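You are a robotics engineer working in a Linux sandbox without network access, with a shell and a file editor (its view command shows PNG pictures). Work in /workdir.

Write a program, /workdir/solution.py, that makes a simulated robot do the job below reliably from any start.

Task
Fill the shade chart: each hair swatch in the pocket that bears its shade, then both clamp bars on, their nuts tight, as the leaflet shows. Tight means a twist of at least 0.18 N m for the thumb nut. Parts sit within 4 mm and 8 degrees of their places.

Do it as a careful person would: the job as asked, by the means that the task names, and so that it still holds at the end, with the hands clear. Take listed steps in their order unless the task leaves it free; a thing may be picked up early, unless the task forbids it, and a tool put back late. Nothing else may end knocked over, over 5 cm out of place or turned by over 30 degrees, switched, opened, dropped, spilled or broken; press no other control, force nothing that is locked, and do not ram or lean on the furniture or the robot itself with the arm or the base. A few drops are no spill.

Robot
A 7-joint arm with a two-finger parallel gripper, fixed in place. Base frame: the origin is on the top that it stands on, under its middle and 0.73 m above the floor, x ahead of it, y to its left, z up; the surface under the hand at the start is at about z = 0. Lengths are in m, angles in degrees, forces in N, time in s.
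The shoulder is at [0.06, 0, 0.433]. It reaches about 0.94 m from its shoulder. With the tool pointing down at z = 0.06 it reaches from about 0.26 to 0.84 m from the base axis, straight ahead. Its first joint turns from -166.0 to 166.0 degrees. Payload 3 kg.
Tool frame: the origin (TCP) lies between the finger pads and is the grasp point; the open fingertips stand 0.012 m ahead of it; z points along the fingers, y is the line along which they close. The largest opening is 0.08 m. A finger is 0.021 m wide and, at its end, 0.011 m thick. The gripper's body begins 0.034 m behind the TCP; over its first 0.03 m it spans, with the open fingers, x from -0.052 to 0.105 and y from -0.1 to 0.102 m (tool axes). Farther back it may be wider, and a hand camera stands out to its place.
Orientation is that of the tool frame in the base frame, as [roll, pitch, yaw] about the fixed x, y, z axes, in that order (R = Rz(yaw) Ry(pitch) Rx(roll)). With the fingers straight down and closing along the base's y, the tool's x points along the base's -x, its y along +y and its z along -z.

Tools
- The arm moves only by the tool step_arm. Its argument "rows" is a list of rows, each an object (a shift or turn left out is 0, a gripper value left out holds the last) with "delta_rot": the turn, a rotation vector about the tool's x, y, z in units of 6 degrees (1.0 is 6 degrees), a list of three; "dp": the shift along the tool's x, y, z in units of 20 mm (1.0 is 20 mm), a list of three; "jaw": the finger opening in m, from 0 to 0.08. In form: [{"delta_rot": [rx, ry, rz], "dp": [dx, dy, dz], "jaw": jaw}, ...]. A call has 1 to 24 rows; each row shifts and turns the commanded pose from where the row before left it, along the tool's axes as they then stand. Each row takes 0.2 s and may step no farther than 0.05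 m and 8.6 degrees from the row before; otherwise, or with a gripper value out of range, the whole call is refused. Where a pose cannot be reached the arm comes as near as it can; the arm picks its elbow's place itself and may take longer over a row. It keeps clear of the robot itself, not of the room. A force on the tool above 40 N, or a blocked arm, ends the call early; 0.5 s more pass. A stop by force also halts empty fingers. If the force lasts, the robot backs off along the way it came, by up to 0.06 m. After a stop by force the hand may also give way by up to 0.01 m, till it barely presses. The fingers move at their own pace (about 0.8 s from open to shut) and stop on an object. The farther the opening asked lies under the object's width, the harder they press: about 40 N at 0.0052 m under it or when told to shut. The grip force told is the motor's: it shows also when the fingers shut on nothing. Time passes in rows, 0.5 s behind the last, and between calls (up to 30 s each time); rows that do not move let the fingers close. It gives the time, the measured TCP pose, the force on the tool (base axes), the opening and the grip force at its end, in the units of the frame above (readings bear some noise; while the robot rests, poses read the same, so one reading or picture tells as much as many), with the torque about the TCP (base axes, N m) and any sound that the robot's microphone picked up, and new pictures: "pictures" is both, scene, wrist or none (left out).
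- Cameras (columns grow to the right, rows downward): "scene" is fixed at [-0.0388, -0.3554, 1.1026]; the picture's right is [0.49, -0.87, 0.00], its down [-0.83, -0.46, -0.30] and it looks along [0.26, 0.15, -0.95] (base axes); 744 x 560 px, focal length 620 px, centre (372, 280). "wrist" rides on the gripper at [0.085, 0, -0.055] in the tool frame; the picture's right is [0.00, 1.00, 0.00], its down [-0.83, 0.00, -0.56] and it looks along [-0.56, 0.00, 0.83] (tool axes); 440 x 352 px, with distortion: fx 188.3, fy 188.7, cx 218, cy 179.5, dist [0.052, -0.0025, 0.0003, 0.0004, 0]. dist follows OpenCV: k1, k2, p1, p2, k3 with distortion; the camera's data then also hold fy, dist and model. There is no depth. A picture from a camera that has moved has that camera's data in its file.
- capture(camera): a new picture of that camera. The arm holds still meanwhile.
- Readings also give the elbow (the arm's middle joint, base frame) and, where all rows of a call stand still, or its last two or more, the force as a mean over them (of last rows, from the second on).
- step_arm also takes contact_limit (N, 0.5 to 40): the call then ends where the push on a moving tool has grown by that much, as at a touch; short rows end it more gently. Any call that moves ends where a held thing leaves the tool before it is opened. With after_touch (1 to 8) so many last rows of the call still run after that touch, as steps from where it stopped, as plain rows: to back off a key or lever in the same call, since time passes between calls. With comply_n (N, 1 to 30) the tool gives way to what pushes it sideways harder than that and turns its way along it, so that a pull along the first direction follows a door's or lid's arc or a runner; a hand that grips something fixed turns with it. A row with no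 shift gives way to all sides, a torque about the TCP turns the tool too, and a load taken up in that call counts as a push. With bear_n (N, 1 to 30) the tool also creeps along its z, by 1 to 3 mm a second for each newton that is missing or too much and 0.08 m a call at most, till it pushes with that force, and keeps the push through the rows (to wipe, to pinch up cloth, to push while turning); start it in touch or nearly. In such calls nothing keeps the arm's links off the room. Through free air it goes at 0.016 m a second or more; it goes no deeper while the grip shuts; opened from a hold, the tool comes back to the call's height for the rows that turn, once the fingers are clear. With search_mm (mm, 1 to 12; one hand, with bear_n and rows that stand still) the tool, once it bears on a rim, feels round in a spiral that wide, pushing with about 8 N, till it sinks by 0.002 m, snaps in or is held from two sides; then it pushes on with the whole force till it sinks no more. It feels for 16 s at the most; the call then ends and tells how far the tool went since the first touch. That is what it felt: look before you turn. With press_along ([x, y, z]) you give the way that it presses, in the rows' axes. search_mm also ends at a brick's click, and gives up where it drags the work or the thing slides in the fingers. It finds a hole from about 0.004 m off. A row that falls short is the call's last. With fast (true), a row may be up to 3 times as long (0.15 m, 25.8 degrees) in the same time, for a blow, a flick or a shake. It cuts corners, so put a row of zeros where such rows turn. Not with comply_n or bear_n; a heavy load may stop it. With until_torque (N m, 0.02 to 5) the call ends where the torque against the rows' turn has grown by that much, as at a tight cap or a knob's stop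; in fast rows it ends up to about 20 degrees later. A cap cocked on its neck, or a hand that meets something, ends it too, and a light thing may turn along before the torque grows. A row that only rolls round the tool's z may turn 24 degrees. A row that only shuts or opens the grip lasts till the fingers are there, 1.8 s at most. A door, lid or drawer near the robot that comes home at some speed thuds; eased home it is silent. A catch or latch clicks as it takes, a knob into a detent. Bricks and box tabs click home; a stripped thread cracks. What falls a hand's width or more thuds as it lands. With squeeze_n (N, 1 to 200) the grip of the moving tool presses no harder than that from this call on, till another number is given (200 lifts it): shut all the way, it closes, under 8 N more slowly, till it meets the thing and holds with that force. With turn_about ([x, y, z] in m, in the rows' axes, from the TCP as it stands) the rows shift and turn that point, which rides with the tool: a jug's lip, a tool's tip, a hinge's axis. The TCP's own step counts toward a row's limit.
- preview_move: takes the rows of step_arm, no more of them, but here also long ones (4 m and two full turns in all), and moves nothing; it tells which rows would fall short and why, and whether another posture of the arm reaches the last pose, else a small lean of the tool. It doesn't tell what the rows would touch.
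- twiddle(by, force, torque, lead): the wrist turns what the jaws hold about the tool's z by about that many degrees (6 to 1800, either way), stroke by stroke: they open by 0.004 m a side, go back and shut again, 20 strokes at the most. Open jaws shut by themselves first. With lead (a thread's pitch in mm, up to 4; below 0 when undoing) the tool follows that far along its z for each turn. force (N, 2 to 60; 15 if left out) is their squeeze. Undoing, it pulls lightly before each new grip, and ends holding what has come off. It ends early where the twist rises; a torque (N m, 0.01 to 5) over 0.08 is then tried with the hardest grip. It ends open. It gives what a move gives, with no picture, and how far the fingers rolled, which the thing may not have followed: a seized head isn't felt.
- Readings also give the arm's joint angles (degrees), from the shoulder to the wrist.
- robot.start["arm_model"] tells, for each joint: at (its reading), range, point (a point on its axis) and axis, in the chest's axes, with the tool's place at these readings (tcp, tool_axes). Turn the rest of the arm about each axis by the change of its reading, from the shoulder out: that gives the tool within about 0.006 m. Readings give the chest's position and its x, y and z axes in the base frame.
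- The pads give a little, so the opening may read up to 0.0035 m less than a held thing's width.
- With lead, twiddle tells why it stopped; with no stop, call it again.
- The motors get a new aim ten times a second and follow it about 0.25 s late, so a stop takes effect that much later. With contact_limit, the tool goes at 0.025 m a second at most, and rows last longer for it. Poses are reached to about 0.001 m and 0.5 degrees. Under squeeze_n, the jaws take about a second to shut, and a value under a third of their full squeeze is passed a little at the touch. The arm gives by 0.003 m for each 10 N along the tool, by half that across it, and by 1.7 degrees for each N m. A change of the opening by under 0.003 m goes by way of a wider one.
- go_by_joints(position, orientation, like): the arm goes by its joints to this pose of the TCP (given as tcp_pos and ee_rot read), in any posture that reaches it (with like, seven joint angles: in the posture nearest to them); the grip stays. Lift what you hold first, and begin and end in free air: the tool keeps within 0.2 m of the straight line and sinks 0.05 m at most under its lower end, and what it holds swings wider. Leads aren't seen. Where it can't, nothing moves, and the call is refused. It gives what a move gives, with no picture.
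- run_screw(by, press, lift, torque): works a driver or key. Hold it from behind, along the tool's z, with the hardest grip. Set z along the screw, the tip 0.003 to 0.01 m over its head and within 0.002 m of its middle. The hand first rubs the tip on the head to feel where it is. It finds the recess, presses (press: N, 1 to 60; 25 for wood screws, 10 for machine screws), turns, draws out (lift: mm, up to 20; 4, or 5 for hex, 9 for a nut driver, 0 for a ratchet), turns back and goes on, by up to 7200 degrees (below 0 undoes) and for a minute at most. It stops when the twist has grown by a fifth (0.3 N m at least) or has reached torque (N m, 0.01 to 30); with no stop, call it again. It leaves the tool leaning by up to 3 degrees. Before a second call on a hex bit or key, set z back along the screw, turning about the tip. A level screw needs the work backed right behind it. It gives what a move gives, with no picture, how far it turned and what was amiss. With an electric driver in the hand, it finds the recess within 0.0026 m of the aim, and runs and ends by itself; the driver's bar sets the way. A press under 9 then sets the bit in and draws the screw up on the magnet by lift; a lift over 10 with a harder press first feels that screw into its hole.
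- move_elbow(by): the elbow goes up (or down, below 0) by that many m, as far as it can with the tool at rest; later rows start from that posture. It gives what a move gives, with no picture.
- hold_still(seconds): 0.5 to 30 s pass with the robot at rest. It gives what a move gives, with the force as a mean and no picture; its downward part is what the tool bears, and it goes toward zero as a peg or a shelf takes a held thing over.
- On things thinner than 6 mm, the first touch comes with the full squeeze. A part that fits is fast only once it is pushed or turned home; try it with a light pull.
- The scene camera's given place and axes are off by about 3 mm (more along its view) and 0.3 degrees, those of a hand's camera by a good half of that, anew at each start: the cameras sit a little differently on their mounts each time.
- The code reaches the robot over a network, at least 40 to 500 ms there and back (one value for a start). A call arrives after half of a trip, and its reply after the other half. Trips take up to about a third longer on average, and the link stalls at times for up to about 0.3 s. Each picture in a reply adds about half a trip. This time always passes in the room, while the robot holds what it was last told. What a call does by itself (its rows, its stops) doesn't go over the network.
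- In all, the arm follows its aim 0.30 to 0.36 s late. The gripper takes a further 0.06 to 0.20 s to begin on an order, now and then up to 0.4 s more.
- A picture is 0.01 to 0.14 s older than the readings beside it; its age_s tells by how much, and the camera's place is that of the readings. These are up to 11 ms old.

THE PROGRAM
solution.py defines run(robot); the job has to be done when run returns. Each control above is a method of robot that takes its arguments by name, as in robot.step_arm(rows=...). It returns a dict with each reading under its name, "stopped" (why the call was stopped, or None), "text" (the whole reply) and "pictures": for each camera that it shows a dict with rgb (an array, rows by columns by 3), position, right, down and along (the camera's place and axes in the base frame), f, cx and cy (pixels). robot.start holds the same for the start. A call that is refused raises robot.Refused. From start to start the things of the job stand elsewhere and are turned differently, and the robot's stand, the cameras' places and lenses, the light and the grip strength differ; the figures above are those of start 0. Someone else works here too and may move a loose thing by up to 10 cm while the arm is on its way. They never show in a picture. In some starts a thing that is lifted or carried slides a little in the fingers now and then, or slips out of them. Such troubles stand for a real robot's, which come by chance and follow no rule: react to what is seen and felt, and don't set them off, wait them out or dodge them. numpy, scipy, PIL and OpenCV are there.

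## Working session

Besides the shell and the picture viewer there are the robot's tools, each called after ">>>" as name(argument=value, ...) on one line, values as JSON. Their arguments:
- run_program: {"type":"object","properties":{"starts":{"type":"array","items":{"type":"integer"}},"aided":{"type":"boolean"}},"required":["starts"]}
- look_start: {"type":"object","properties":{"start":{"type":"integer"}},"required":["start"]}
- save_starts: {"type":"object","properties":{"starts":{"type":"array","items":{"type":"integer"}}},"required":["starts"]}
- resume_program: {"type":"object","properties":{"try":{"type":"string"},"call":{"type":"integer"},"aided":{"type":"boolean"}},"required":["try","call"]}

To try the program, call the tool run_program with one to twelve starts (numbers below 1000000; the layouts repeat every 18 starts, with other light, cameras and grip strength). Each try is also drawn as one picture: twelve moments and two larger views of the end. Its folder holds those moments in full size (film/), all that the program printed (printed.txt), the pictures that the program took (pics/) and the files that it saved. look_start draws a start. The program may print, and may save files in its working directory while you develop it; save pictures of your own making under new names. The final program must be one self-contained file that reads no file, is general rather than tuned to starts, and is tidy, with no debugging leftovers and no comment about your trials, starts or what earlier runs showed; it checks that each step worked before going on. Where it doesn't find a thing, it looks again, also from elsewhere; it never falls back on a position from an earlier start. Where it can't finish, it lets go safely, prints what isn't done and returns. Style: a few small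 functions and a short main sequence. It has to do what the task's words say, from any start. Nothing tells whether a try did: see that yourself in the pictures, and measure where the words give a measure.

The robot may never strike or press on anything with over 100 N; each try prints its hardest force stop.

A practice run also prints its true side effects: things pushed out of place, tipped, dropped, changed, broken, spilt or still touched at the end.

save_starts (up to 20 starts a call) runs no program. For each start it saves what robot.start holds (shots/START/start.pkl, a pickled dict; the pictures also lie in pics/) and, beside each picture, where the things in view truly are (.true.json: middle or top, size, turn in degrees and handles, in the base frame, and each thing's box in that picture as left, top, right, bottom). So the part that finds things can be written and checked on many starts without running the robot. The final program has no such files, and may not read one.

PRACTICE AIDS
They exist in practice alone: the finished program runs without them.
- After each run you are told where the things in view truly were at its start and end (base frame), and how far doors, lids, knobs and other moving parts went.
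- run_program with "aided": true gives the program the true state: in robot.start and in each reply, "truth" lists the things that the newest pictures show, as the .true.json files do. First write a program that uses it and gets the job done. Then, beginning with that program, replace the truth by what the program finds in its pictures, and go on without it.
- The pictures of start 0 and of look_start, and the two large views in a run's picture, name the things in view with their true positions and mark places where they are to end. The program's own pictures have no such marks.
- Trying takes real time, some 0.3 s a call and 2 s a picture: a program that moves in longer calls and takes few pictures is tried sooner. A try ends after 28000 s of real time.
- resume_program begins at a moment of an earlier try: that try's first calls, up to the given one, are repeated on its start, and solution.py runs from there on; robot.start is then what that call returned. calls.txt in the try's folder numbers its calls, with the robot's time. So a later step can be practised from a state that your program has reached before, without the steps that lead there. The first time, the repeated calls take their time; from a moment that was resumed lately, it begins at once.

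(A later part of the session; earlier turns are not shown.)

View /workdir/dev/m1.png

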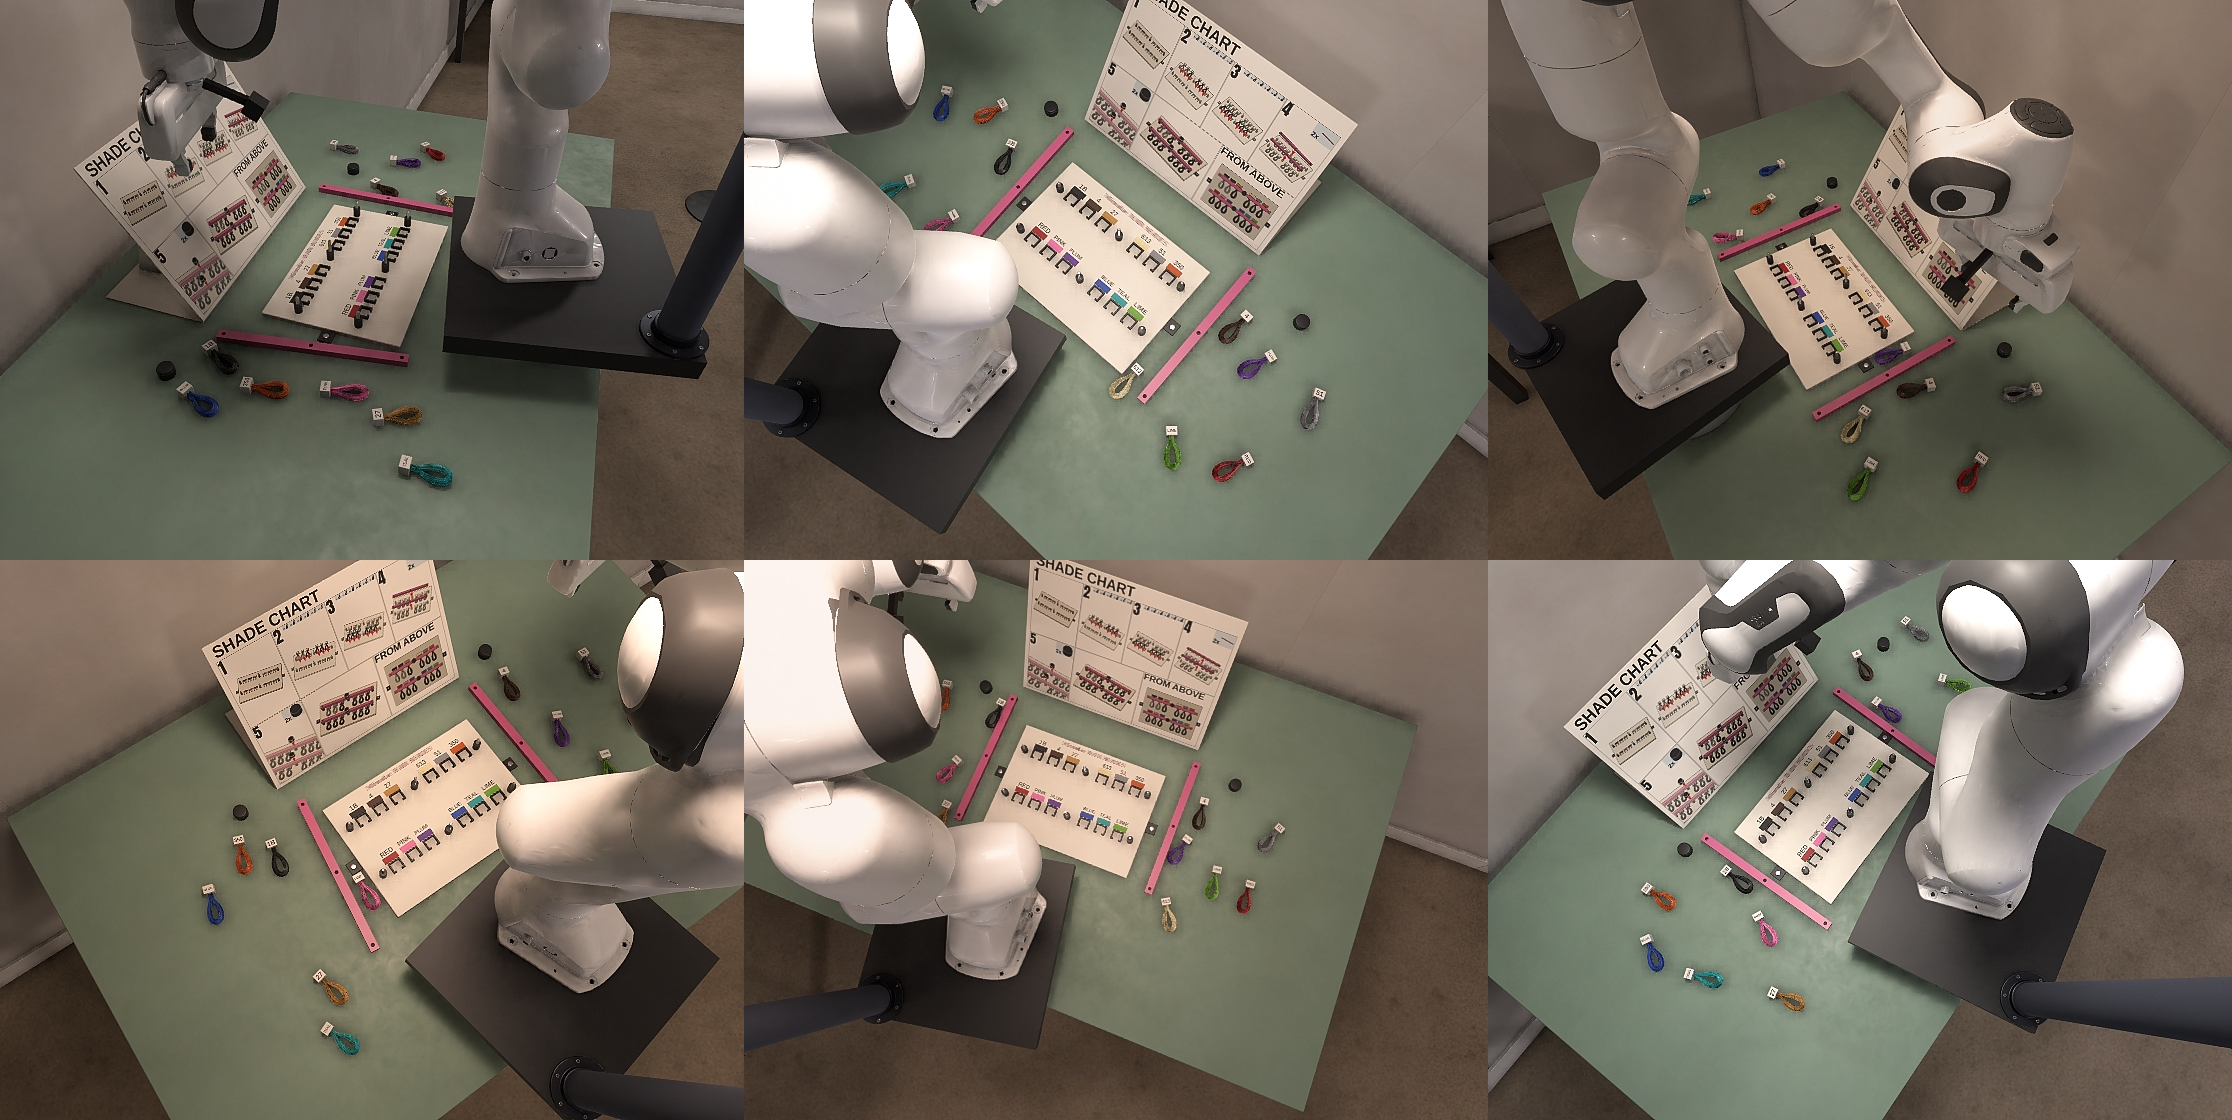

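View /workdir/dev/m2.png

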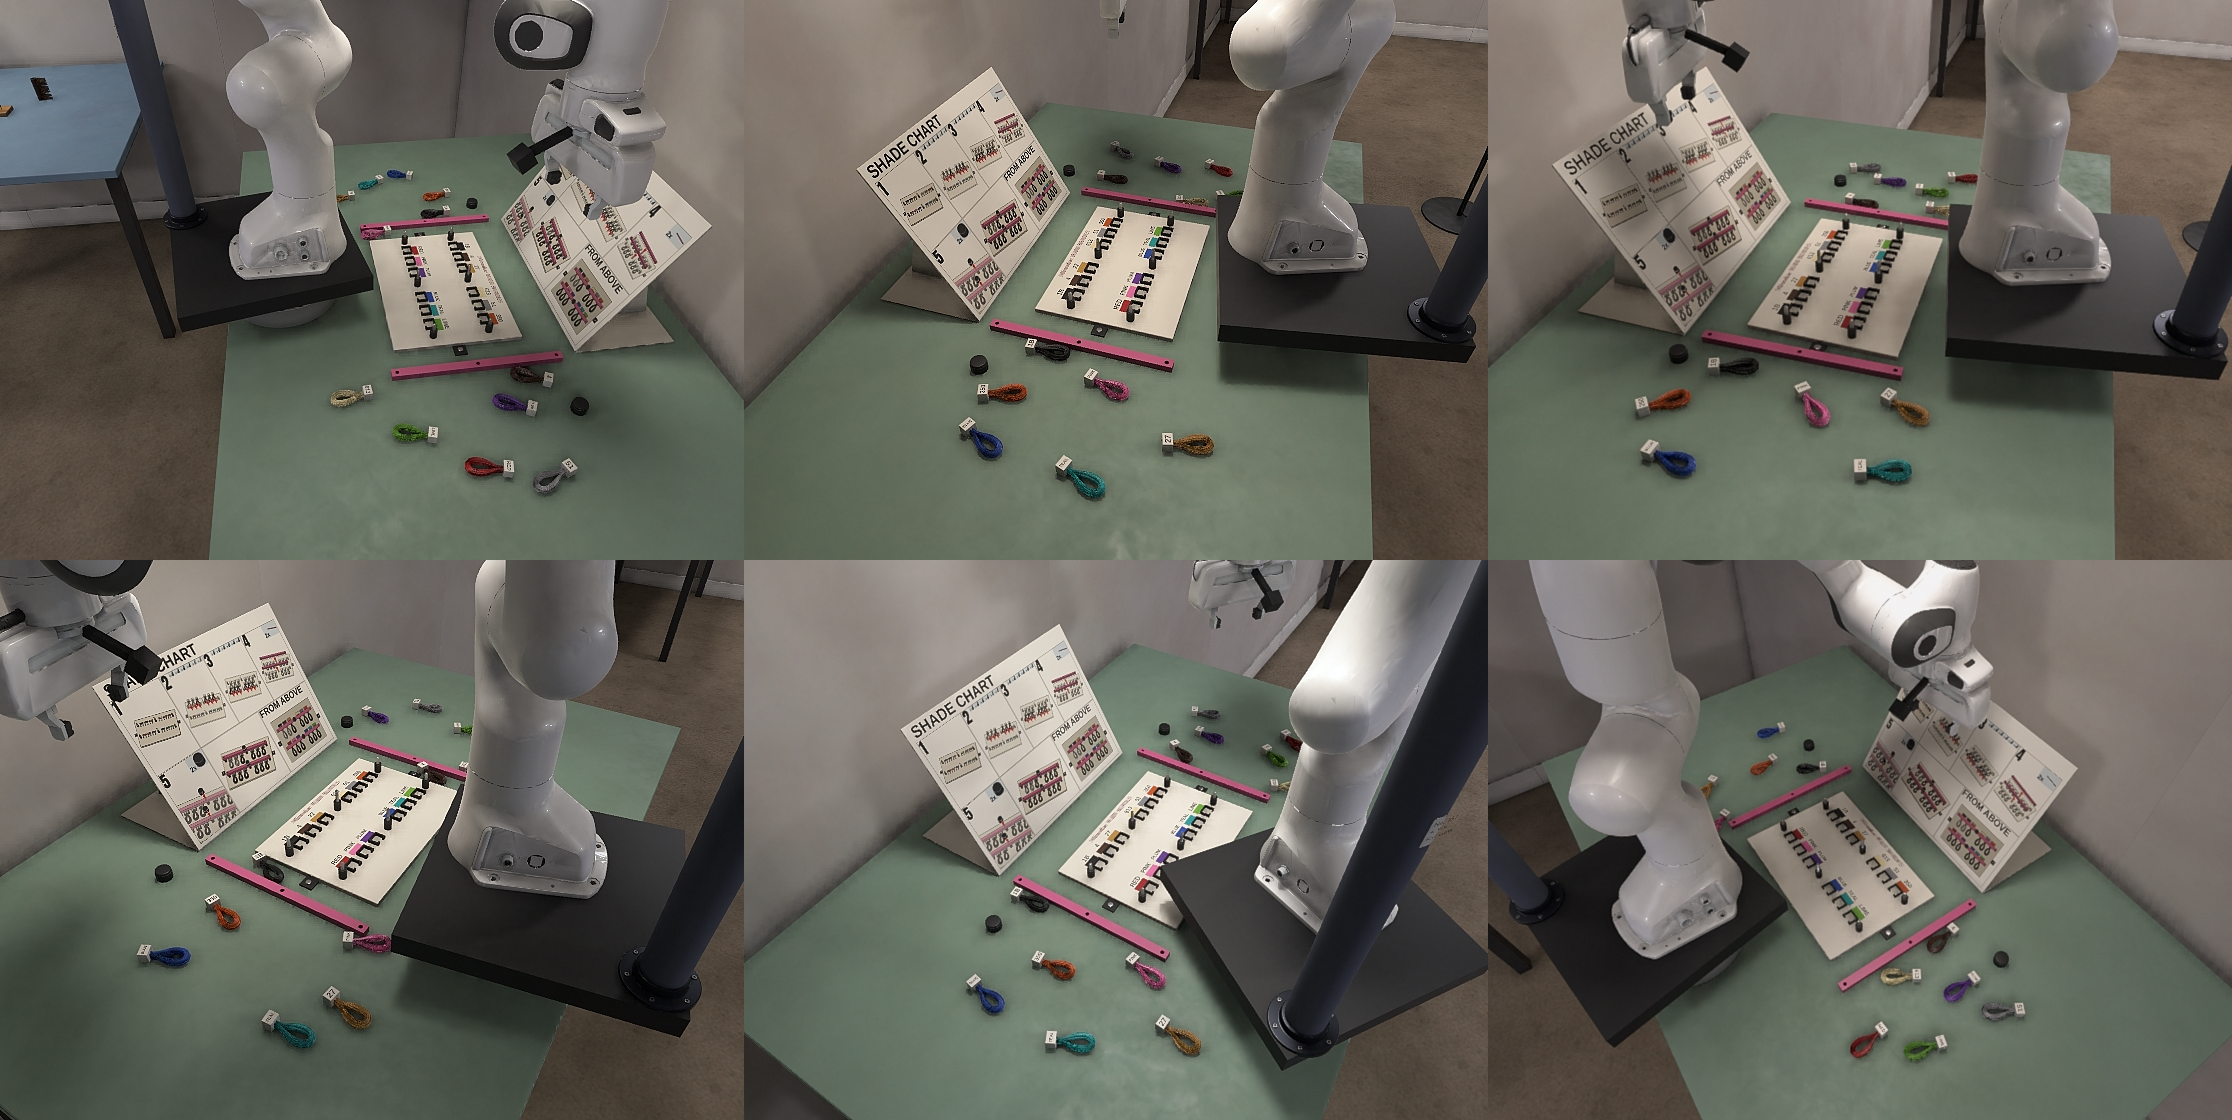

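```bash
cd /workdir; cat > dev/tr.py <<'E'
import pickle,json,numpy as np,collections
A=collections.defaultdict(list)
for i in range(18):
    d=pickle.load(open(f'shots/{i}/start.pkl','rb'))
    t=json.load(open(f'shots/{i}/pics/000_scene.true.json'))['things']
    w=json.load(open(f'shots/{i}/pics/000_wrist.true.json'))['things']
    names={(x['name'],tuple(x['centre'])):x for x in t+w}
    s=d['pictures']['scene'];wc=d['pictures']['wrist']
    print(i,d['tcp_pos'],d['joint angles'],[ (x['centre'][:2],x['yaw']) for x in names.values() if x['name'] in('leaflet','clamp bar')])
    for x in names.values():
        A[x['name']].append(x['centre'][:2]+[x['yaw']])
for k,v in A.items():
    v=np.array(v);print(k,len(v),v.min(0),v.max(0))
E
python dev/tr.py
```

```text
0 [0.4838, 0.0354, 0.2683] [2.0, -3.9, 2.9, 151.3, 0.4, 32.7, 4.6] [([0.35, 0.107], -3.0), ([0.279, -0.31], -10.0), ([0.593, -0.145], -100.0)]
1 [0.48, -0.0706, 0.2847] [22.9, -7.4, -33.2, 150.7, -7.0, 35.8, -4.4] [([0.356, 0.102], -8.0), ([0.279, -0.31], -10.0), ([0.593, -0.145], -100.0)]
2 [0.3415, -0.3257, 0.3528] [-48.5, -13.9, -0.7, 146.6, -0.2, 47.3, -49.0] [([0.358, 0.119], -10.0), ([0.279, -0.31], -10.0), ([0.593, -0.145], -100.0)]
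3 [0.4485, 0.0982, 0.3494] [12.5, -18.8, 1.7, 151.9, 0.8, 46.9, 13.6] [([0.263, 0.125], -1.0), ([0.279, -0.31], -10.0), ([0.593, -0.145], -100.0)]
4 [0.518, -0.0552, 0.3134] [28.8, -5.5, -35.9, 143.1, -4.8, 41.5, -3.3] [([0.307, 0.111], -18.0), ([0.28, -0.31], -10.0), ([0.593, -0.145], -100.0)]
5 [0.5433, -0.0588, 0.2796] [-47.5, 4.6, 40.3, 139.4, -4.9, 37.1, -3.4] [([0.358, 0.119], -10.0), ([0.279, -0.31], -10.0), ([0.593, -0.145], -100.0)]
6 [0.5073, 0.0949, 0.2954] [10.0, -2.9, 2.0, 144.6, 0.2, 38.3, 11.9] [([0.349, 0.181], -2.0), ([0.28, -0.239], -10.0), ([0.593, -0.075], -100.0)]
7 [0.4652, 0.2433, 0.331] [27.7, -4.6, 3.3, 140.2, 0.4, 44.4, 30.7] [([0.351, 0.107], -7.0), ([0.279, -0.31], -10.0)]
8 [0.3875, -0.3293, 0.2758] [-43.8, 0.8, -1.3, 143.8, 0.0, 35.4, -45.1] [([0.358, 0.19], -10.0), ([0.28, -0.239], -10.0), ([0.589, -0.072], -100.0)]
9 [0.331, -0.3353, 0.3568] [-51.0, -14.2, -0.1, 146.2, 0.0, 48.0, -51.0] [([0.344, 0.182], -18.0), ([0.28, -0.239], -10.0)]
10 [0.5119, 0.188, 0.32] [21.5, -0.8, 1.1, 137.5, 0.0, 43.2, 22.6] [([0.358, 0.119], -10.0), ([0.279, -0.31], -10.0), ([0.593, -0.145], -100.0)]
11 [0.4684, -0.1267, 0.2938] [24.4, -9.8, -42.8, 149.9, -10.8, 37.8, -9.3] [([0.345, 0.177], -9.0), ([0.258, -0.213], -12.0), ([0.59, -0.069], -102.0)]
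12 [0.3766, -0.3104, 0.3411] [-43.8, -10.4, -0.6, 145.0, -0.1, 45.5, -44.3] [([0.358, 0.119], -10.0), ([0.279, -0.31], -10.0)]
13 [0.3602, -0.325, 0.3438] [-46.6, -10.9, -0.7, 145.0, -0.2, 45.9, -47.1] [([0.358, 0.19], -10.0), ([0.28, -0.239], -10.0)]
14 [0.5408, 0.0192, 0.3184] [13.2, -1.9, -10.9, 139.1, -0.5, 42.7, 2.7] [([0.353, 0.172], -8.0), ([0.28, -0.239], -10.0)]
15 [0.5164, 0.2164, 0.3435] [25.3, -0.7, 0.1, 133.3, 0.0, 47.4, 25.4] [([0.358, 0.119], -10.0), ([0.279, -0.31], -10.0)]
16 [0.4885, -0.1034, 0.3057] [24.2, -8.5, -38.5, 147.1, -8.4, 39.8, -7.5] [([0.169, 0.338], 35.0), ([0.417, -0.021], 35.0)]
17 [0.539, -0.1018, 0.2628] [-49.8, 7.6, 37.2, 139.2, -8.0, 35.0, -6.2] [([0.358, 0.119], -10.0), ([0.279, -0.31], -10.0), ([0.593, -0.145], -100.0)]
black hair swatch 18 [ 2.37e-01  7.60e-02 -1.31e+02] [  0.48    0.416 -49.   ]
brown hair swatch 18 [   0.231   -0.397 -127.   ] [ 4.98e-01 -1.70e-02 -7.70e+01]
gold hair swatch 13 [-8.10e-02  1.81e-01 -1.22e+02] [  0.298   0.353 -60.   ]
cream hair swatch 17 [ 5.00e-02 -3.63e-01 -1.35e+02] [  0.308  -0.164 -26.   ]
grey hair swatch 18 [   0.253   -0.54  -133.   ] [  0.608  -0.143 -33.   ]
orange hair swatch 18 [ 9.90e-02  1.68e-01 -1.21e+02] [  0.515   0.421 -47.   ]
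red hair swatch 16 [ 4.90e-02 -5.08e-01 -1.33e+02] [  0.429  -0.267 -81.   ]
purple hair swatch 18 [   0.194   -0.468 -137.   ] [  0.526  -0.106 -56.   ]
blue hair swatch 18 [ 9.30e-02  2.48e-01 -1.34e+02] [  0.528   0.532 -66.   ]
green hair swatch 17 [ 8.90e-02 -4.70e-01 -1.19e+02] [  0.4    -0.197 -57.   ]
clamp bar 36 [  0.169  -0.31  -18.   ] [ 0.417  0.338 35.   ]
thumb nut 36 [   0.215   -0.465 -139.   ] [  0.59    0.487 -18.   ]
leaflet 11 [   0.589   -0.145 -102.   ] [ 5.93e-01 -6.90e-02 -1.00e+02]
pink hair swatch 16 [ 3.20e-02  1.17e-01 -1.42e+02] [  0.317   0.293 -64.   ]
teal hair swatch 11 [-2.60e-02  3.03e-01 -1.27e+02] [  0.359   0.44  -27.   ]
```

>>> look_start(start=9)

```text
clock: 0.0
tcp_pos: [0.331, -0.3353, 0.3568]
ee_rot: [-180.0, 0.0, -180.0]
wrist_force: [0.4, -0.3, 0.6]
ft_torque: [-0.02, -0.01, 0.0]
finger_gap: 0.0799
gripper_force: 0.1
joint angles: [-51.0, -14.2, -0.1, 146.2, 0.0, 48.0, -51.0]
elbow: [0.0627, -0.0026, 0.7603]
chest position: [-0.0, -0.0001, 0.433]
chest axes: [[1.0, -0.0002, 0.0], [0.0002, 1.0, 0.0], [0.0, 0.0, 1.0]]
pictures: runs/002_start9/pics/000_scene.png, runs/002_start9/pics/000_wrist.png
```

View /workdir/runs/002_start9/pics/000_scene.png

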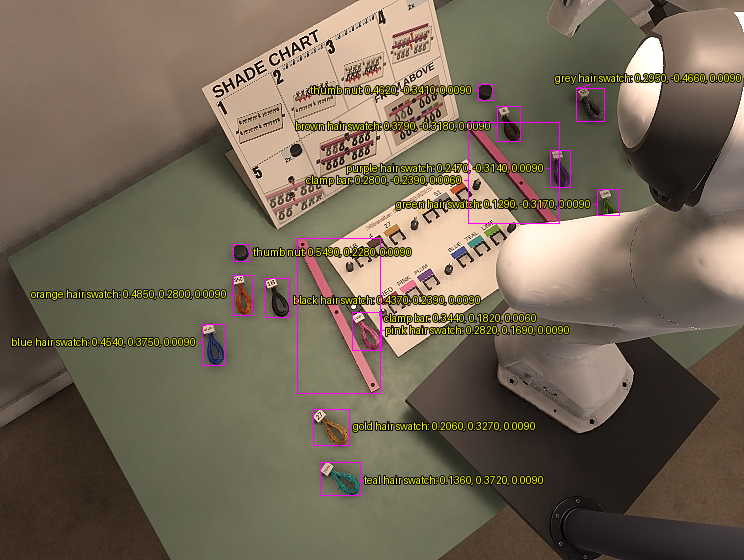

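```bash
cd /workdir; cat > dev/geo.py <<'E'
import numpy as np,cv2,pickle,json
def project(cam,P):
    P=np.asarray(P,float)-cam['position']
    z=P@cam['along'];x=P@cam['right']/z;y=P@cam['down']/z
    if 'dist' in cam and cam['dist'] is not None:
        k1,k2,p1,p2,k3=cam['dist'];r2=x*x+y*y;g=1+k1*r2+k2*r2*r2+k3*r2**3
        x,y=x*g+2*p1*x*y+p2*(r2+2*x*x),y*g+p1*(r2+2*y*y)+2*p2*x*y
    return np.stack([cam['cx']+cam['f']*x,cam['cy']+cam.get('fy',cam['f'])*y],-1)
def ortho(cam,x0,x1,y0,y1,z,res):
    xs=np.arange(x1,x0,-res);ys=np.arange(y1,y0,-res)
    X,Y=np.meshgrid(xs,ys,indexing='ij')
    uv=project(cam,np.stack([X,Y,np.full_like(X,z)],-1)).astype(np.float32)
    return cv2.remap(cam['rgb'],uv[...,0],uv[...,1],cv2.INTER_CUBIC)
def start(i): return pickle.load(open(f'/workdir/shots/{i}/start.pkl','rb'))
def save(n,im): cv2.imwrite('/workdir/dev/'+n+'.png',im[:,:,::-1] if im.ndim==3 else im)
E
cd dev; python -c "
from geo import *
ims=[ortho(start(i)['pictures']['scene'],-0.25,0.75,-0.6,0.6,0,0.0012) for i in (0,9,16,10)]
save('o',np.vstack([np.hstack(ims[:2]),np.hstack(ims[2:])]))
"
```

```text
(no output)
```

View /workdir/dev/o.png

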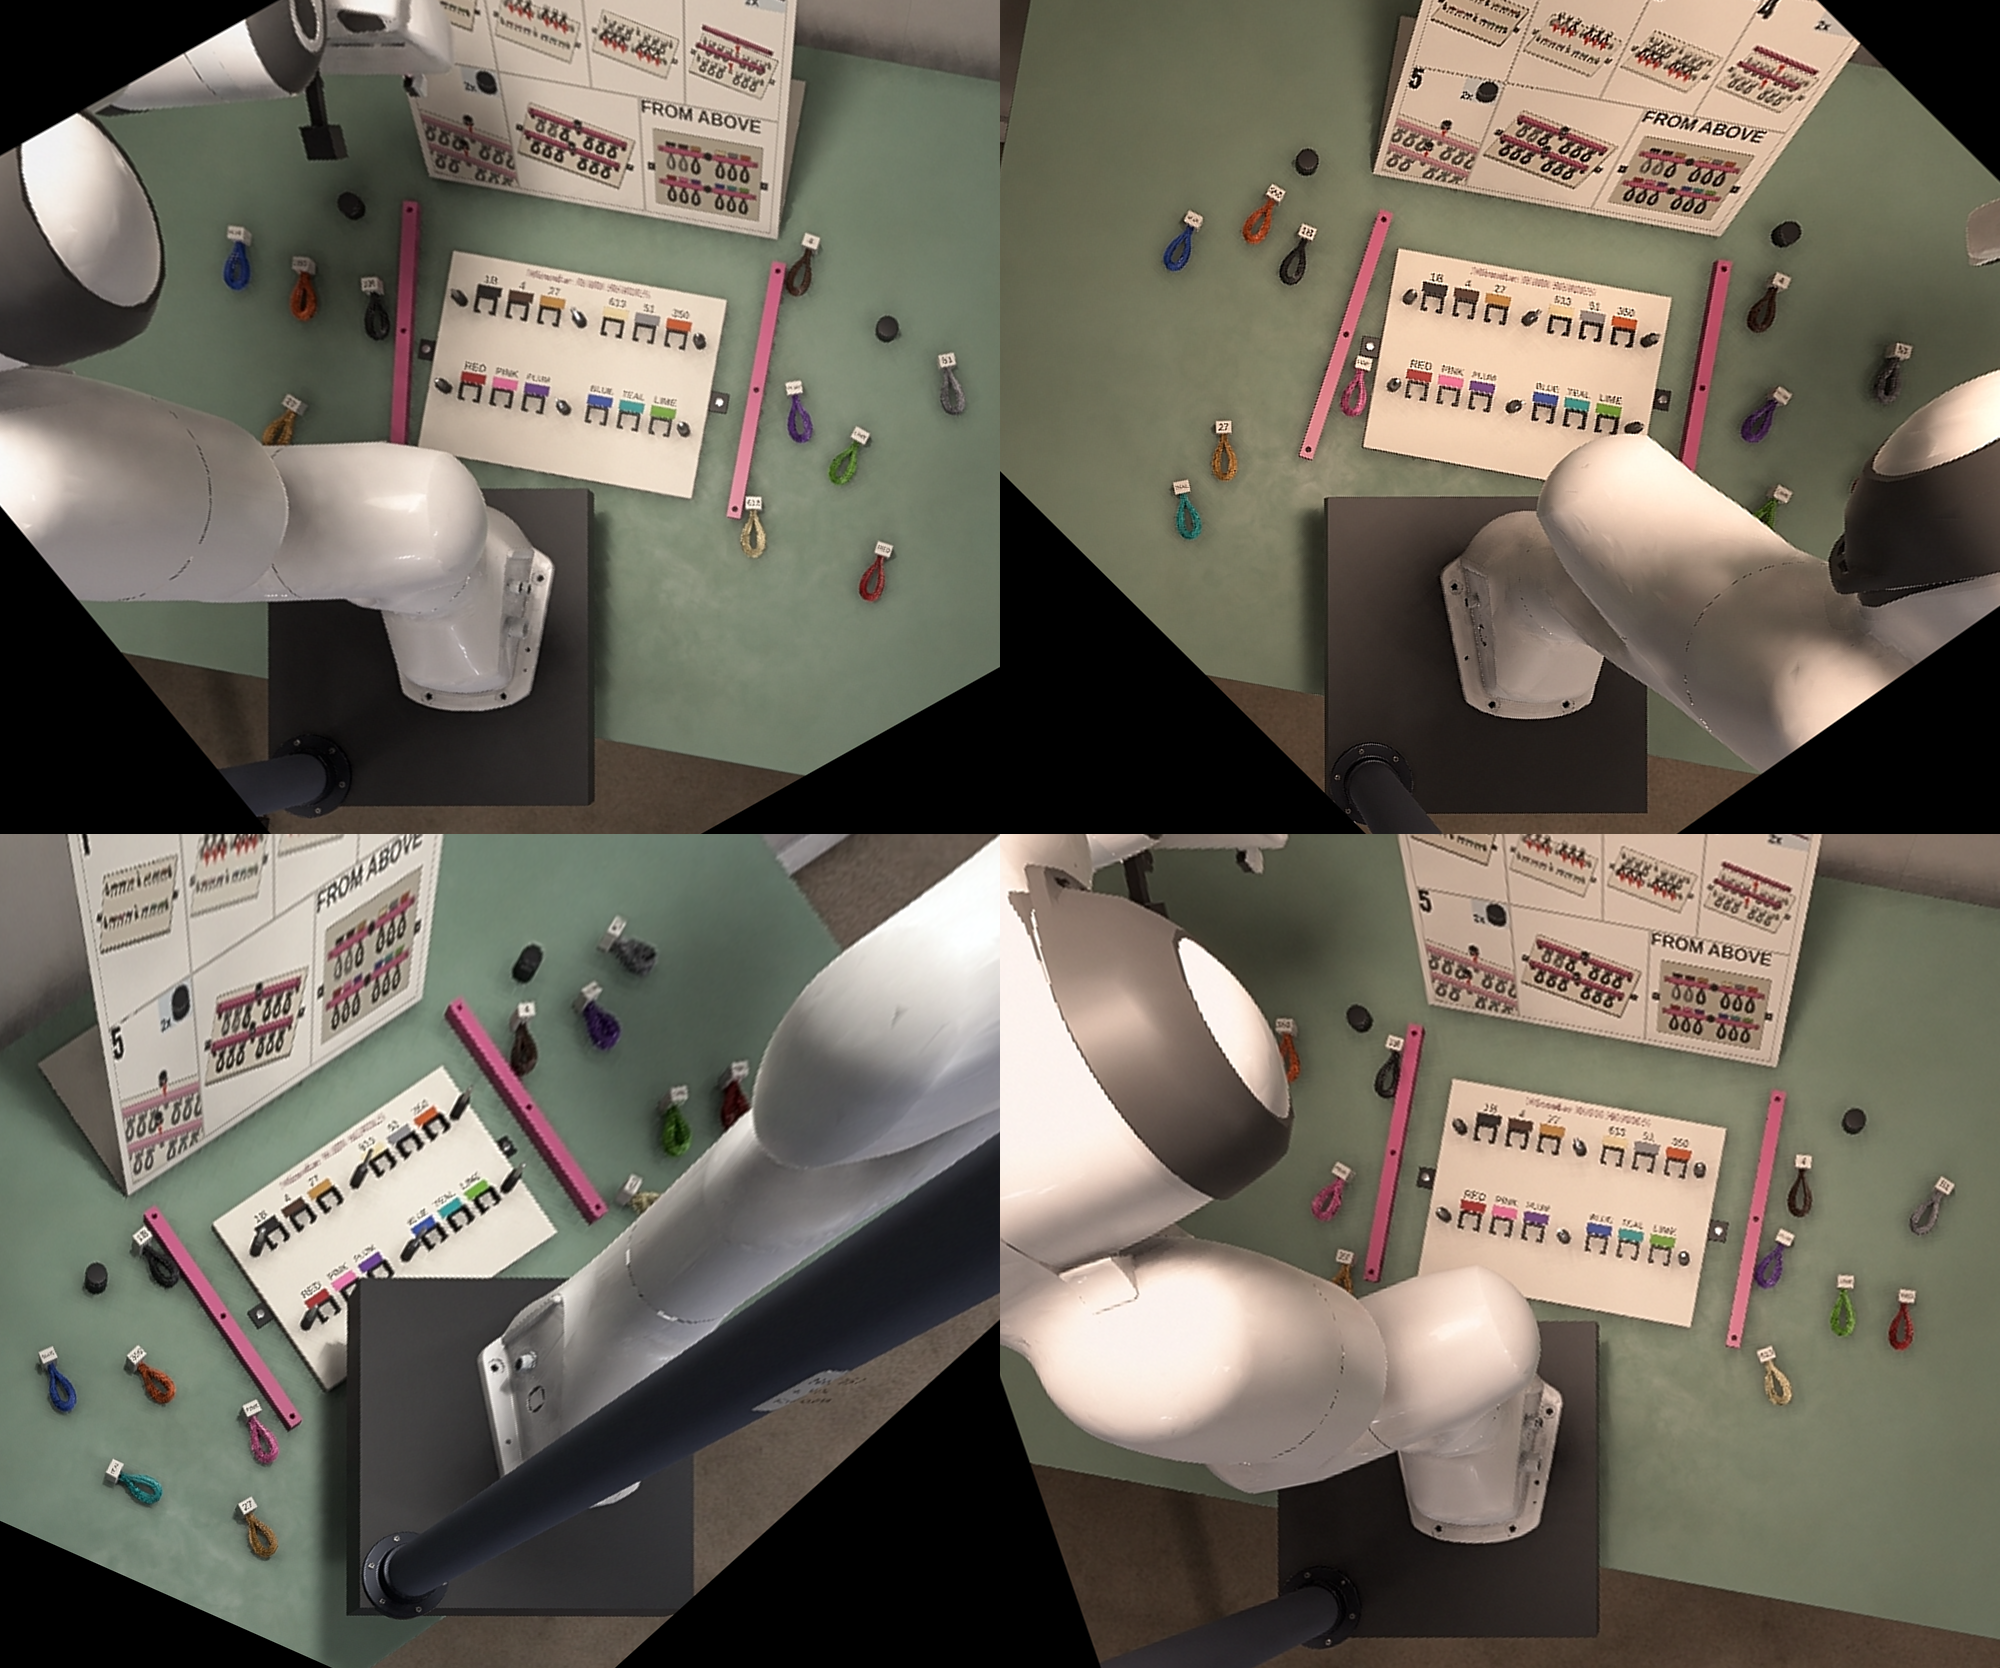

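```bash
cd /workdir; cat > dev/base.py <<'E'
import numpy as np, cv2, pickle, time, os
from scipy.spatial.transform import Rotation as Rot
def down(h,tilt=0.):
    return Rot.from_euler('z',h,degrees=True).as_matrix()@Rot.from_euler('y',-tilt,degrees=True).as_matrix()@np.diag([-1.,1,-1])
class Arm:
    def __init__(s,robot):
        s.r=robot;s.last=robot.start;s.shots=[]
    @property
    def p(s): return np.array(s.last['tcp_pos'])
    @property
    def R(s): return Rot.from_euler('xyz',s.last['ee_rot'],degrees=True).as_matrix()
    def rows(s,p,R,step=0.04,turn=8.,p0=None,R0=None):
        p0=s.p if p0 is None else p0;R0=s.R if R0 is None else R0
        d=np.array(p)-p0;rv=Rot.from_matrix(R0.T@R).as_rotvec(degrees=True)
        n=max(1,int(np.ceil(max(np.linalg.norm(d)/step,np.linalg.norm(rv)/turn))))
        out=[]
        for i in range(n):
            Ri=R0@Rot.from_rotvec(rv*i/n,degrees=True).as_matrix()
            out.append({'dp':(Ri.T@d/n/0.02).tolist(),'delta_rot':(rv/n/6).tolist()})
        return out
    def go(s,p,R,jaw=None,step=0.04,pictures=None,**kw):
        rows=s.rows(p,R,step)
        if jaw is not None: rows[0]['jaw']=jaw
        while rows:
            k=dict(kw)
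            if len(rows)<=24 and pictures: k['pictures']=pictures
            s.last=s.r.step_arm(rows=rows[:24],**k);rows=rows[24:]
            if s.last['stopped']: break
        e=s.p-p;er=Rot.from_matrix(R.T@s.R).as_rotvec(degrees=True)
        print('go',np.round(p,4),'err',np.round(e*1000,1),np.round(er,2),'F',s.last['wrist_force'],'gap',s.last['finger_gap'],s.last['stopped'],'t',s.last['clock'],'q',s.last['joint angles'])
        if pictures: s.keep()
    def keep(s):
        s.shots.append(s.last)
    def dump(s):
        pickle.dump(s.shots,open('shots.pkl','wb'))
E
cat > dev/x1.py <<'E'
def run(robot):
    a=Arm(robot)
    print(os.getcwd(),os.listdir('.'),os.path.exists('/workdir/dev'))
    print([m for m in dir(robot) if not m.startswith('_')])
    print(robot.start.get('truth'))
    try:
        a.go([0.40,0.0,0.33],down(-10))
        print(a.last['text']); print({k:v for k,v in a.last.items() if k not in('text','truth')})
        a.go([0.38,-0.1,0.25],down(-10),pictures='both')
        a.go([0.38,-0.1,0.16],down(-10,-15),pictures='wrist')
        a.go([0.38,-0.1,0.16],down(-10,25),pictures='wrist')
        a.go([0.38,-0.1,0.10],down(-10),pictures='wrist')
        a.go([0.39,-0.05,0.07],down(-10),pictures='wrist')
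        a.go([0.39,-0.1,0.07],down(-10),pictures='wrist')
        a.go([0.36,-0.05,0.07],down(-10),pictures='wrist')
        a.go([0.3,-0.1,0.15],down(-10),pictures='wrist')
        a.go([0.3,-0.45,0.2],down(-10),pictures='wrist')
        a.go([0.31,-0.535,0.06],down(11),pictures='wrist')
        a.go([0.31,-0.535,0.03],down(11),pictures='wrist')
        a.go([0.31,-0.535,0.08],down(11))
        a.go([0.30,-0.535,0.08],down(-79))
        a.go([0.30,-0.535,0.035],down(-79),pictures='wrist')
        a.go([0.353,-0.465,0.08],down(-79))
        a.go([0.353,-0.465,0.035],down(-79),pictures='wrist')
        a.go([0.279,-0.31,0.08],down(-100))
        a.go([0.279,-0.31,0.035],down(-100),pictures='wrist')
        a.go([0.279,-0.31,0.2],down(-100),pictures='wrist')
    finally:
        a.dump()
E
cat dev/base.py dev/x1.py > solution.py
```

```text
(no output)
```

>>> run_program(starts=[0], aided=true)

```text
start 0: the program ran to its end; ended at 40 s after 20 calls; force stops 0; side effects: none; picture: runs/003_start0/film.png
truly, at the start (base frame, m): black hair swatch middle [0.376, 0.142, 0.009], turned -85.0 degrees; brown hair swatch middle [0.427, -0.365, 0.009], turned -110.0 degrees; gold hair swatch middle [0.24, 0.251, 0.009], turned -122.0 degrees; cream hair swatch middle [0.117, -0.306, 0.009], turned -91.0 degrees; grey hair swatch middle [0.285, -0.54, 0.009], turned -79.0 degrees; orange hair swatch middle [0.4, 0.227, 0.009], turned -93.0 degrees; red hair swatch middle [0.064, -0.451, 0.009], turned -108.0 degrees; purple hair swatch middle [0.253, -0.359, 0.009], turned -81.0 degrees; blue hair swatch middle [0.437, 0.305, 0.009], turned -97.0 degrees; green hair swatch middle [0.2, -0.418, 0.009], turned -119.0 degrees; clamp bar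 middle [0.35, 0.107, 0.006], turned -3.0 degrees; clamp bar middle [0.279, -0.31, 0.006], turned -10.0 degrees; thumb nut middle [0.5, 0.17, 0.009], turned -96.0 degrees; thumb nut middle [0.353, -0.465, 0.009], turned -70.0 degrees; leaflet middle [0.593, -0.145, 0.133], turned -100.0 degrees
truly, at the end (base frame, m): black hair swatch middle [0.376, 0.142, 0.009], turned -85.0 degrees; brown hair swatch middle [0.427, -0.365, 0.009], turned -110.0 degrees; gold hair swatch middle [0.24, 0.251, 0.009], turned -122.0 degrees; cream hair swatch middle [0.117, -0.306, 0.009], turned -91.0 degrees; grey hair swatch middle [0.285, -0.54, 0.009], turned -79.0 degrees; orange hair swatch middle [0.4, 0.227, 0.009], turned -93.0 degrees; red hair swatch middle [0.064, -0.451, 0.009], turned -108.0 degrees; purple hair swatch middle [0.253, -0.359, 0.009], turned -81.0 degrees; blue hair swatch middle [0.437, 0.305, 0.009], turned -97.0 degrees; green hair swatch middle [0.2, -0.418, 0.009], turned -119.0 degrees; clamp bar middle [0.35, 0.107, 0.006], turned -3.0 degrees; clamp bar middle [0.279, -0.31, 0.006], turned -10.0 degrees; thumb nut middle [0.5, 0.17, 0.009], turned -96.0 degrees; thumb nut middle [0.353, -0.465, 0.009], turned -70.0 degrees; leaflet middle [0.593, -0.145, 0.133], turned -100.0 degrees
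9 None t 9.3 q [66.9, 26.6, -65.9, 160.2, 134.9, 23.4, -115.0]
go [ 0.38 -0.1   0.1 ] err [-0.4  0.8 -0.4] [-0.  -0.   0.3] F [0.4, 0.1, 0.2] gap 0.0799 None t 11.3 q [46.8, 35.0, -44.3, 153.0, 89.1, 23.6, -70.6]
go [ 0.39 -0.05  0.07] err [ 0.6  0.1 -0.8] [ 0.2 -0.2 -0.2] F [-0.9, 0.6, -0.9] gap 0.0799 None t 12.8 q [48.3, 39.6, -36.5, 149.0, 96.7, 22.2, -68.9]
go [ 0.39 -0.1   0.07] err [-0.1 -0.3  0.2] [-0.4  0.1  0. ] F [0.2, 0.6, 0.1] gap 0.0799 None t 14.4 q [42.4, 41.3, -39.8, 148.1, 94.4, 25.5, -74.4]
go [ 0.36 -0.05  0.07] err [-1.2  0.4 -0.4] [-0.2 -0.   0.1] F [0.1, -0.9, -0.3] gap 0.0799 None t 16.0 q [49.0, 38.1, -36.0, 152.7, 103.1, 22.1, -74.7]
go [ 0.3  -0.1   0.15] err [ 0.9 -0.4 -1.5] [ 0.3 -0.1  0. ] F [0.2, 0.7, 0.4] gap 0.0799 None t 17.7 q [53.3, 13.4, -53.7, 169.9, 78.6, 10.6, -68.0]
go [ 0.3  -0.45  0.2 ] err [ 1.8 -1.5  2.1] [-0.1  0.3 -0.3] F [-0.6, 1.0, -0.3] gap 0.0799 None t 20.7 q [2.2, 37.3, -61.3, 131.0, 51.9, 42.2, -87.1]
go [ 0.31  -0.535  0.06 ] err [0.7 0.3 0.2] [ 0.  -0.3  0.1] F [0.3, 0.2, -0.7] gap 0.0799 None t 22.9 q [-24.4, 58.1, -39.0, 107.8, 61.0, 38.0, -113.2]
go [ 0.31  -0.535  0.03 ] err [-0.1 -0.3  0.9] [0.2 0.1 0.2] F [0.5, -0.6, -0.4] gap 0.0799 None t 24.2 q [-25.4, 62.3, -37.5, 105.1, 63.6, 36.7, -114.1]
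go [ 0.31  -0.535  0.08 ] err [-2.2 -0.3 -1.7] [ 0.1  0.1 -0.2] F [0.1, 0.3, 0.1] gap 0.0799 None t 25.8 q [-22.9, 56.2, -40.9, 109.3, 59.6, 38.9, -113.0]
go [ 0.3   -0.535  0.08 ] err [1.  1.5 1.1] [-0.1 -0.2  0.2] F [0.9, -0.7, -0.4] gap 0.0799 None t 29.2 q [-15.4, 62.3, -50.1, 109.6, 70.2, 46.2, -27.6]
go [ 0.3   -0.535  0.035] err [ 0.2 -0.7 -0.6] [ 0.1  0.4 -0. ] F [-0.2, 0.1, 0.5] gap 0.0799 None t 30.6 q [-19.2, 67.2, -45.7, 105.1, 72.3, 44.1, -28.2]
go [ 0.353 -0.465  0.08 ] err [-0.2  1.5 -0.3] [-0.1 -0.1  0.1] F [0.9, 0.5, -0.1] gap 0.0799 None t 32.4 q [-5.4, 58.2, -48.5, 116.9, 71.5, 42.2, -22.7]
go [ 0.353 -0.465  0.035] err [-0.5  0.4 -0.3] [-0.1  0.1  0.1] F [-0.2, -0.1, 0.0] gap 0.0799 None t 33.7 q [-8.5, 63.7, -44.6, 112.8, 75.7, 40.6, -24.5]
go [ 0.279 -0.31   0.08 ] err [-0.2  0.7 -1.4] [-0.   0.  -0.4] F [-0.1, 0.5, 1.1] gap 0.0799 None t 36.0 q [8.2, 44.5, -45.3, 144.6, 88.8, 29.9, -16.6]
go [ 0.279 -0.31   0.035] err [-1.1 -1.5  0.2] [0.1 0.1 0.1] F [0.1, -0.2, 0.3] gap 0.0799 None t 37.3 q [3.4, 51.8, -39.6, 139.5, 96.4, 30.3, -21.1]
go [ 0.279 -0.31   0.2  ] err [0.5 1.2 0.3] [ 0.  -0.2  0.1] F [0.5, -0.4, 0.0] gap 0.0799 None t 39.5 q [36.4, 27.6, -79.5, 155.4, 57.3, 32.6, 5.6]
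```

```bash
cd /workdir/runs/003_start0; ls . pics film; head -c 9000 printed.txt | cut -c1-1500; cat calls.txt | head -8
```

```text
.:
calls.txt
film
film.png
pics
printed.txt
shots.pkl
solution.py

film:
00_0s.png
01_3s.png
02_3s.png
03_10s.png
04_16s.png
05_16s.png
06_23s.png
07_23s.png
08_29s.png
09_36s.png
10_36s.png
11_40s.png

pics:
000_scene.json
000_scene.png
000_wrist.json
000_wrist.png
002_scene.json
002_scene.png
002_wrist.json
002_wrist.png
003_wrist.json
003_wrist.png
004_wrist.json
004_wrist.png
006_wrist.json
006_wrist.png
007_wrist.json
007_wrist.png
008_wrist.json
008_wrist.png
009_wrist.json
009_wrist.png
011_wrist.json
011_wrist.png
012_wrist.json
012_wrist.png
013_wrist.json
013_wrist.png
015_wrist.json
015_wrist.png
019_wrist.json
019_wrist.png
021_wrist.json
021_wrist.png
024_wrist.json
024_wrist.png
025_wrist.json
025_wrist.png
/workdir/runs/003_start0 ['.link', 'solution.py', 'printed.txt', 'pics'] True
['Refused', 'start']
[{'name': 'black hair swatch', 'centre': [0.376, 0.142, 0.009], 'size': [0.028, 0.07, 0.018], 'yaw': -85.0, 'tilt': 0, 'foot_top_z': [0.0, 0.018]}, {'name': 'brown hair swatch', 'centre': [0.427, -0.365, 0.009], 'size': [0.028, 0.07, 0.018], 'yaw': -110.0, 'tilt': 0, 'foot_top_z': [0.0, 0.018]}, {'name': 'gold hair swatch', 'centre': [0.24, 0.251, 0.009], 'size': [0.028, 0.07, 0.018], 'yaw': -122.0, 'tilt': 0, 'foot_top_z': [0.0, 0.018]}, {'name': 'cream hair swatch', 'centre': [0.117, -0.306, 0.009], 'size': [0.028, 0.07, 0.018], 'yaw': -91.0, 'tilt': 0, 'foot_top_z': [0.0, 0.018]}, {'name': 'grey hair swatch', 'centre': [0.285, -0.54, 0.009], 'size': [0.028, 0.07, 0.018], 'yaw': -79.0, 'tilt': 0, 'foot_top_z': [0.0, 0.018]}, {'name': 'orange hair swatch', 'centre': [0.4, 0.227, 0.009], 'size': [0.028, 0.07, 0.018], 'yaw':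 -93.0, 'tilt': 0, 'foot_top_z': [0.0, 0.018]}, {'name': 'red hair swatch', 'centre': [0.064, -0.451, 0.009], 'size': [0.028, 0.07, 0.018], 'yaw': -108.0, 'tilt': 0, 'foot_top_z': [0.0, 0.018]}, {'name': 'purple hair swatch', 'centre': [0.253, -0.359, 0.009], 'size': [0.028, 0.07, 0.018], 'yaw': -81.0, 'tilt': 0, 'foot_top_z': [0.0, 0.018]}, {'name': 'blue hair swatch', 'centre': [0.437, 0.305, 0.009], 'size': [0.028, 0.07, 0.018], 'yaw': -97.0, 'tilt': 0, 'foot_top_z': [0.0, 0.018]}, {'name': 'green hair swatch', 'centre': [0.2, -0.418, 0.009], 'size': [0.028, 0.07, 0.018], 'yaw': -119.0, 'tilt': 0, 'foot_top_z': [0.0, 0.018]}, {'name': 'clamp bar', 'centr
go [0.4  0.   0.33] err [-0.7 -1.3  0.9] [ 0.1 -0.1 -0.1] F [-0.4, 0.5, 0.3] gap 0.0799 None t 1.5 q [-1.2, -28.8, 1.1, 163.5, 0.6, 45.2, 9.3]
clock: 1.5
tcp_pos: [0.3993, -0.0013, 0.3309]
ee_rot: [-179.9, 0.1, 170.1]
wrist_force: [-0.4, 0.5, 0.3]
ft_torque: [0.03, -0.02, 0.05]
finger_gap: 0.0799
gripper_force: 0.1
joint angles: [-1.2, -28.8, 1.1, 163.5, 0.6, 45.2, 9.3]
elbow: [-0.0212, 0.003, 0.7483]
joints allow a turn about the tool's z of: [150.0, -260.0]
chest position: [0.0001, -0.0, 0.4329]
chest axes: [[1.0, 0.0, 0.0], [0.0, 1.0, 0.0], [0.0, 0.0, 1.0]]
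{'stopped': None, 'clock': 1.5, 'tcp_pos': [0.3993, -0.0013, 0.3309], 'ee_rot': [-179.9, 0.1, 170.1], 'wrist_force': [-0.4, 0.5, 0.3], 'ft_torque': [0.03, -0.02, 0.05], 'finger_gap': 0.0799, 'gripper_force': 0.1, 'joint angles': [-1.2, -28.8, 1.1, 163.5, 0.6, 45.2, 9.3], 'elbow': [-0.0212, 0.003, 0.7483], "joints allow a turn about the tool's z of": [150.0, -260.0], 'chest position': [0.0001, -0.0, 0.4329], 'chest axes': [[1.0, 0.0, 0.0], [0.0, 1.0, 0.0], [0.0, 0.0, 1.0]], 'pictures': {}}
go [ 0.38 -0.1   0.25] err [ 0.6  2.1 -1.4] [-0.1  0.3  0.2] F [-0.3, -0.5, -0.6] gap 0.0799 None t 3.2 q [-9.4, -14.9, -8.8, 167.5, -4.8, 27.6, -3.5]
go [ 0.38 -0.1   0.16] err [-0.7  0.6  0.3] [ 0.23 -0.2  -0.1 ] F [-1.0, -0.3, -0.3] gap 0.0799 None t 5.2 q [-7.9, 8.2, -8.5, 157.5, -1.4, 29.1, -5.2]
go [ 0.38 -0.1   0.16] err [ 0.8 -1.   0.6] [-0.1  0.1  0. ] F [-0.1, 0.9, -0.8] gap 0.0799 None t 9.3 q [66.9, 26.6, -65.9, 160.2, 134.9, 23.4, -115.0]
go [ 0.38 -0.1   0.1 ] err [-0.4  0.8 -0.4] [-0.  -0.   0.3] F [0.4, 0.1, 0.2] gap 0.0799 None t 11.3 q [46.8, 35.0, -44.3, 153.0, 89.1, 23.6, -70.6]
go [ 0.39 -0.05  0.07] err [ 0.6  0.1 -0.8] [ 0.2 -0.2 -0.2] F [-0.9, 0.6, -0.9] gap 0.0799 None t 12.8 q [48.3, 39.6, -36.5, 149.0, 96.7, 22.2, -68.9]
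go [ 0.39 -0.1   0.07] err [-0.1 -0.3  0.2] [-0.4  0.1  0. ] F [0.2, 0.6, 0.1] gap 0.0799 None t 14.4 q [42.4, 41.3, -39.8, 148.1, 94.4, 25.5, -74.4]
go [ 0.36 -0.05  0.07] err [-1.2  0.4 -0.4] [-0.2 -0.   0.1] F [0.1, -0.9, -0.3] gap 0.0799 None t 16.0 q [49.0, 38.1, -36.0, 152.7, 103.1, 22.1, -74.7]
go [ 0.3  -0.1   0.15] err [ 0.9 -0.4 -1.5] [ 0.3 -0.1  0. ] F [0.2, 0.7, 0.4] gap 0.0799 None t 17.7 q [53.3, 13.4, -53.7, 169.9, 78.6, 10.6, -68.0]
go [ 0.3  -0.45  0.2 ] err [ 1.8 -1.5  2.1] [-0.1  0.3 -0.3] F [-0.6, 1.0, -0.3] gap 0.0799 None t 20.7 q [2.2, 37.3, -61.3, 131.0, 51.9, 42.2, -87.1]
go [ 0.31  -0.535  0.06 ] err [0.7 0.3 0.2] [ 0.  -0.3  0.1] F [0.3, 0.2, -0.7] gap 0.0799 None t 22.9 q [-24.4, 58.1, -39.0, 107.8, 61.0, 38.0, -113.2]
go [ 0.31  -0.535  0.03 ] err [-0.1 -0.3  0.9] [0.2 0.1 0.2] F [0.5, -0.6, -0.4] gap 0.0799 None t 24.2 q [-25.4, 62.3, -37.5, 105.1, 63.6, 36.7, -114.1]
go [ 0.31  -0.535  0.08 ] err [-2.2 -0.3 -1.7] [ 0.1  0.1 -0.2] F [0.1, 0.3, 0.1] gap 0.0799 None t 25.8 q [-22.9, 56.2, -40.9, 109.3, 59.6, 38.9, -113.0]
go [ 0.3   -0.535  0.08 ] err [1.  1.5 1.1] [-0.1 -0.2  0.2] F [0.9, -0.7, -0.4] gap 0.0799 None t 29.2 q [-15.4, 62.3, -50.1, 109.6, 70.2, 46.2, -27.6]
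go [ 0.3   -0.535  0.035] err [ 0.2 -0.7 -0.6] [ 0.1  0.4 -0. ] F [-0.2, 0.1, 0.5] gap 0.0799 None t 30.6 q [-19.2, 67.2, -45.7, 105.1, 72.3, 44.1, -28.2]
go [ 0.353 -0.465  0.08 ] err [-0.2  1.5 -0.3] [-0.1 -0.1  0.1] F [0.9, 0.5, -0.1] gap 0.0799 None t 32.4 q [-5.4, 58.2, -48.5, 116.9, 71.5, 42.2, -22.7]
go [ 0.353 -0.465  0.035] err [-0.5  0.4 -0.3] [-0.1  0.1  0.1] F [-0.2, -0.1, 0.0] gap 0.0799 None t 33.7 q [-8.5, 63.7, -44.6, 112.8, 75.7, 40.6, -24.5]
go [ 0.279 -0.31   0.08 ] err [-0.2  0.7 -1.4] [-0.   0.  -0.4] F [-0.1, 0.5, 1.1] gap 0.0799 None t 36.0 q [8.2, 44.5, -45.3, 144.6, 88.8, 29.9, -16.6]
go [ 0.279 -0.31   0.035] err [-1.1 -1.5  0.2] [0.1 0.1 0.1] F [0.1, -0.2, 0.3] gap 0.0799 None t 37.3 q [3.4, 51.8, -39.6, 139.5, 96.4, 30.3, -21.1]
go [ 0.279 -0.31   0.2  ] err [0.5 1.2 0.3] [ 0.  -0.2  0.1] F [0.5, -0.4, 0.0] gap 0.0799 None t 39.5 q [36.4, 27.6, -79.5, 155.4, 57.3, 32.6, 5.6]
1 1.5 s step_arm
2 3.2 s step_arm
3 5.2 s step_arm
4 9.3 s step_arm
5 11.3 s step_arm
6 12.8 s step_arm
7 14.4 s step_arm
8 16.0 s step_arm
```

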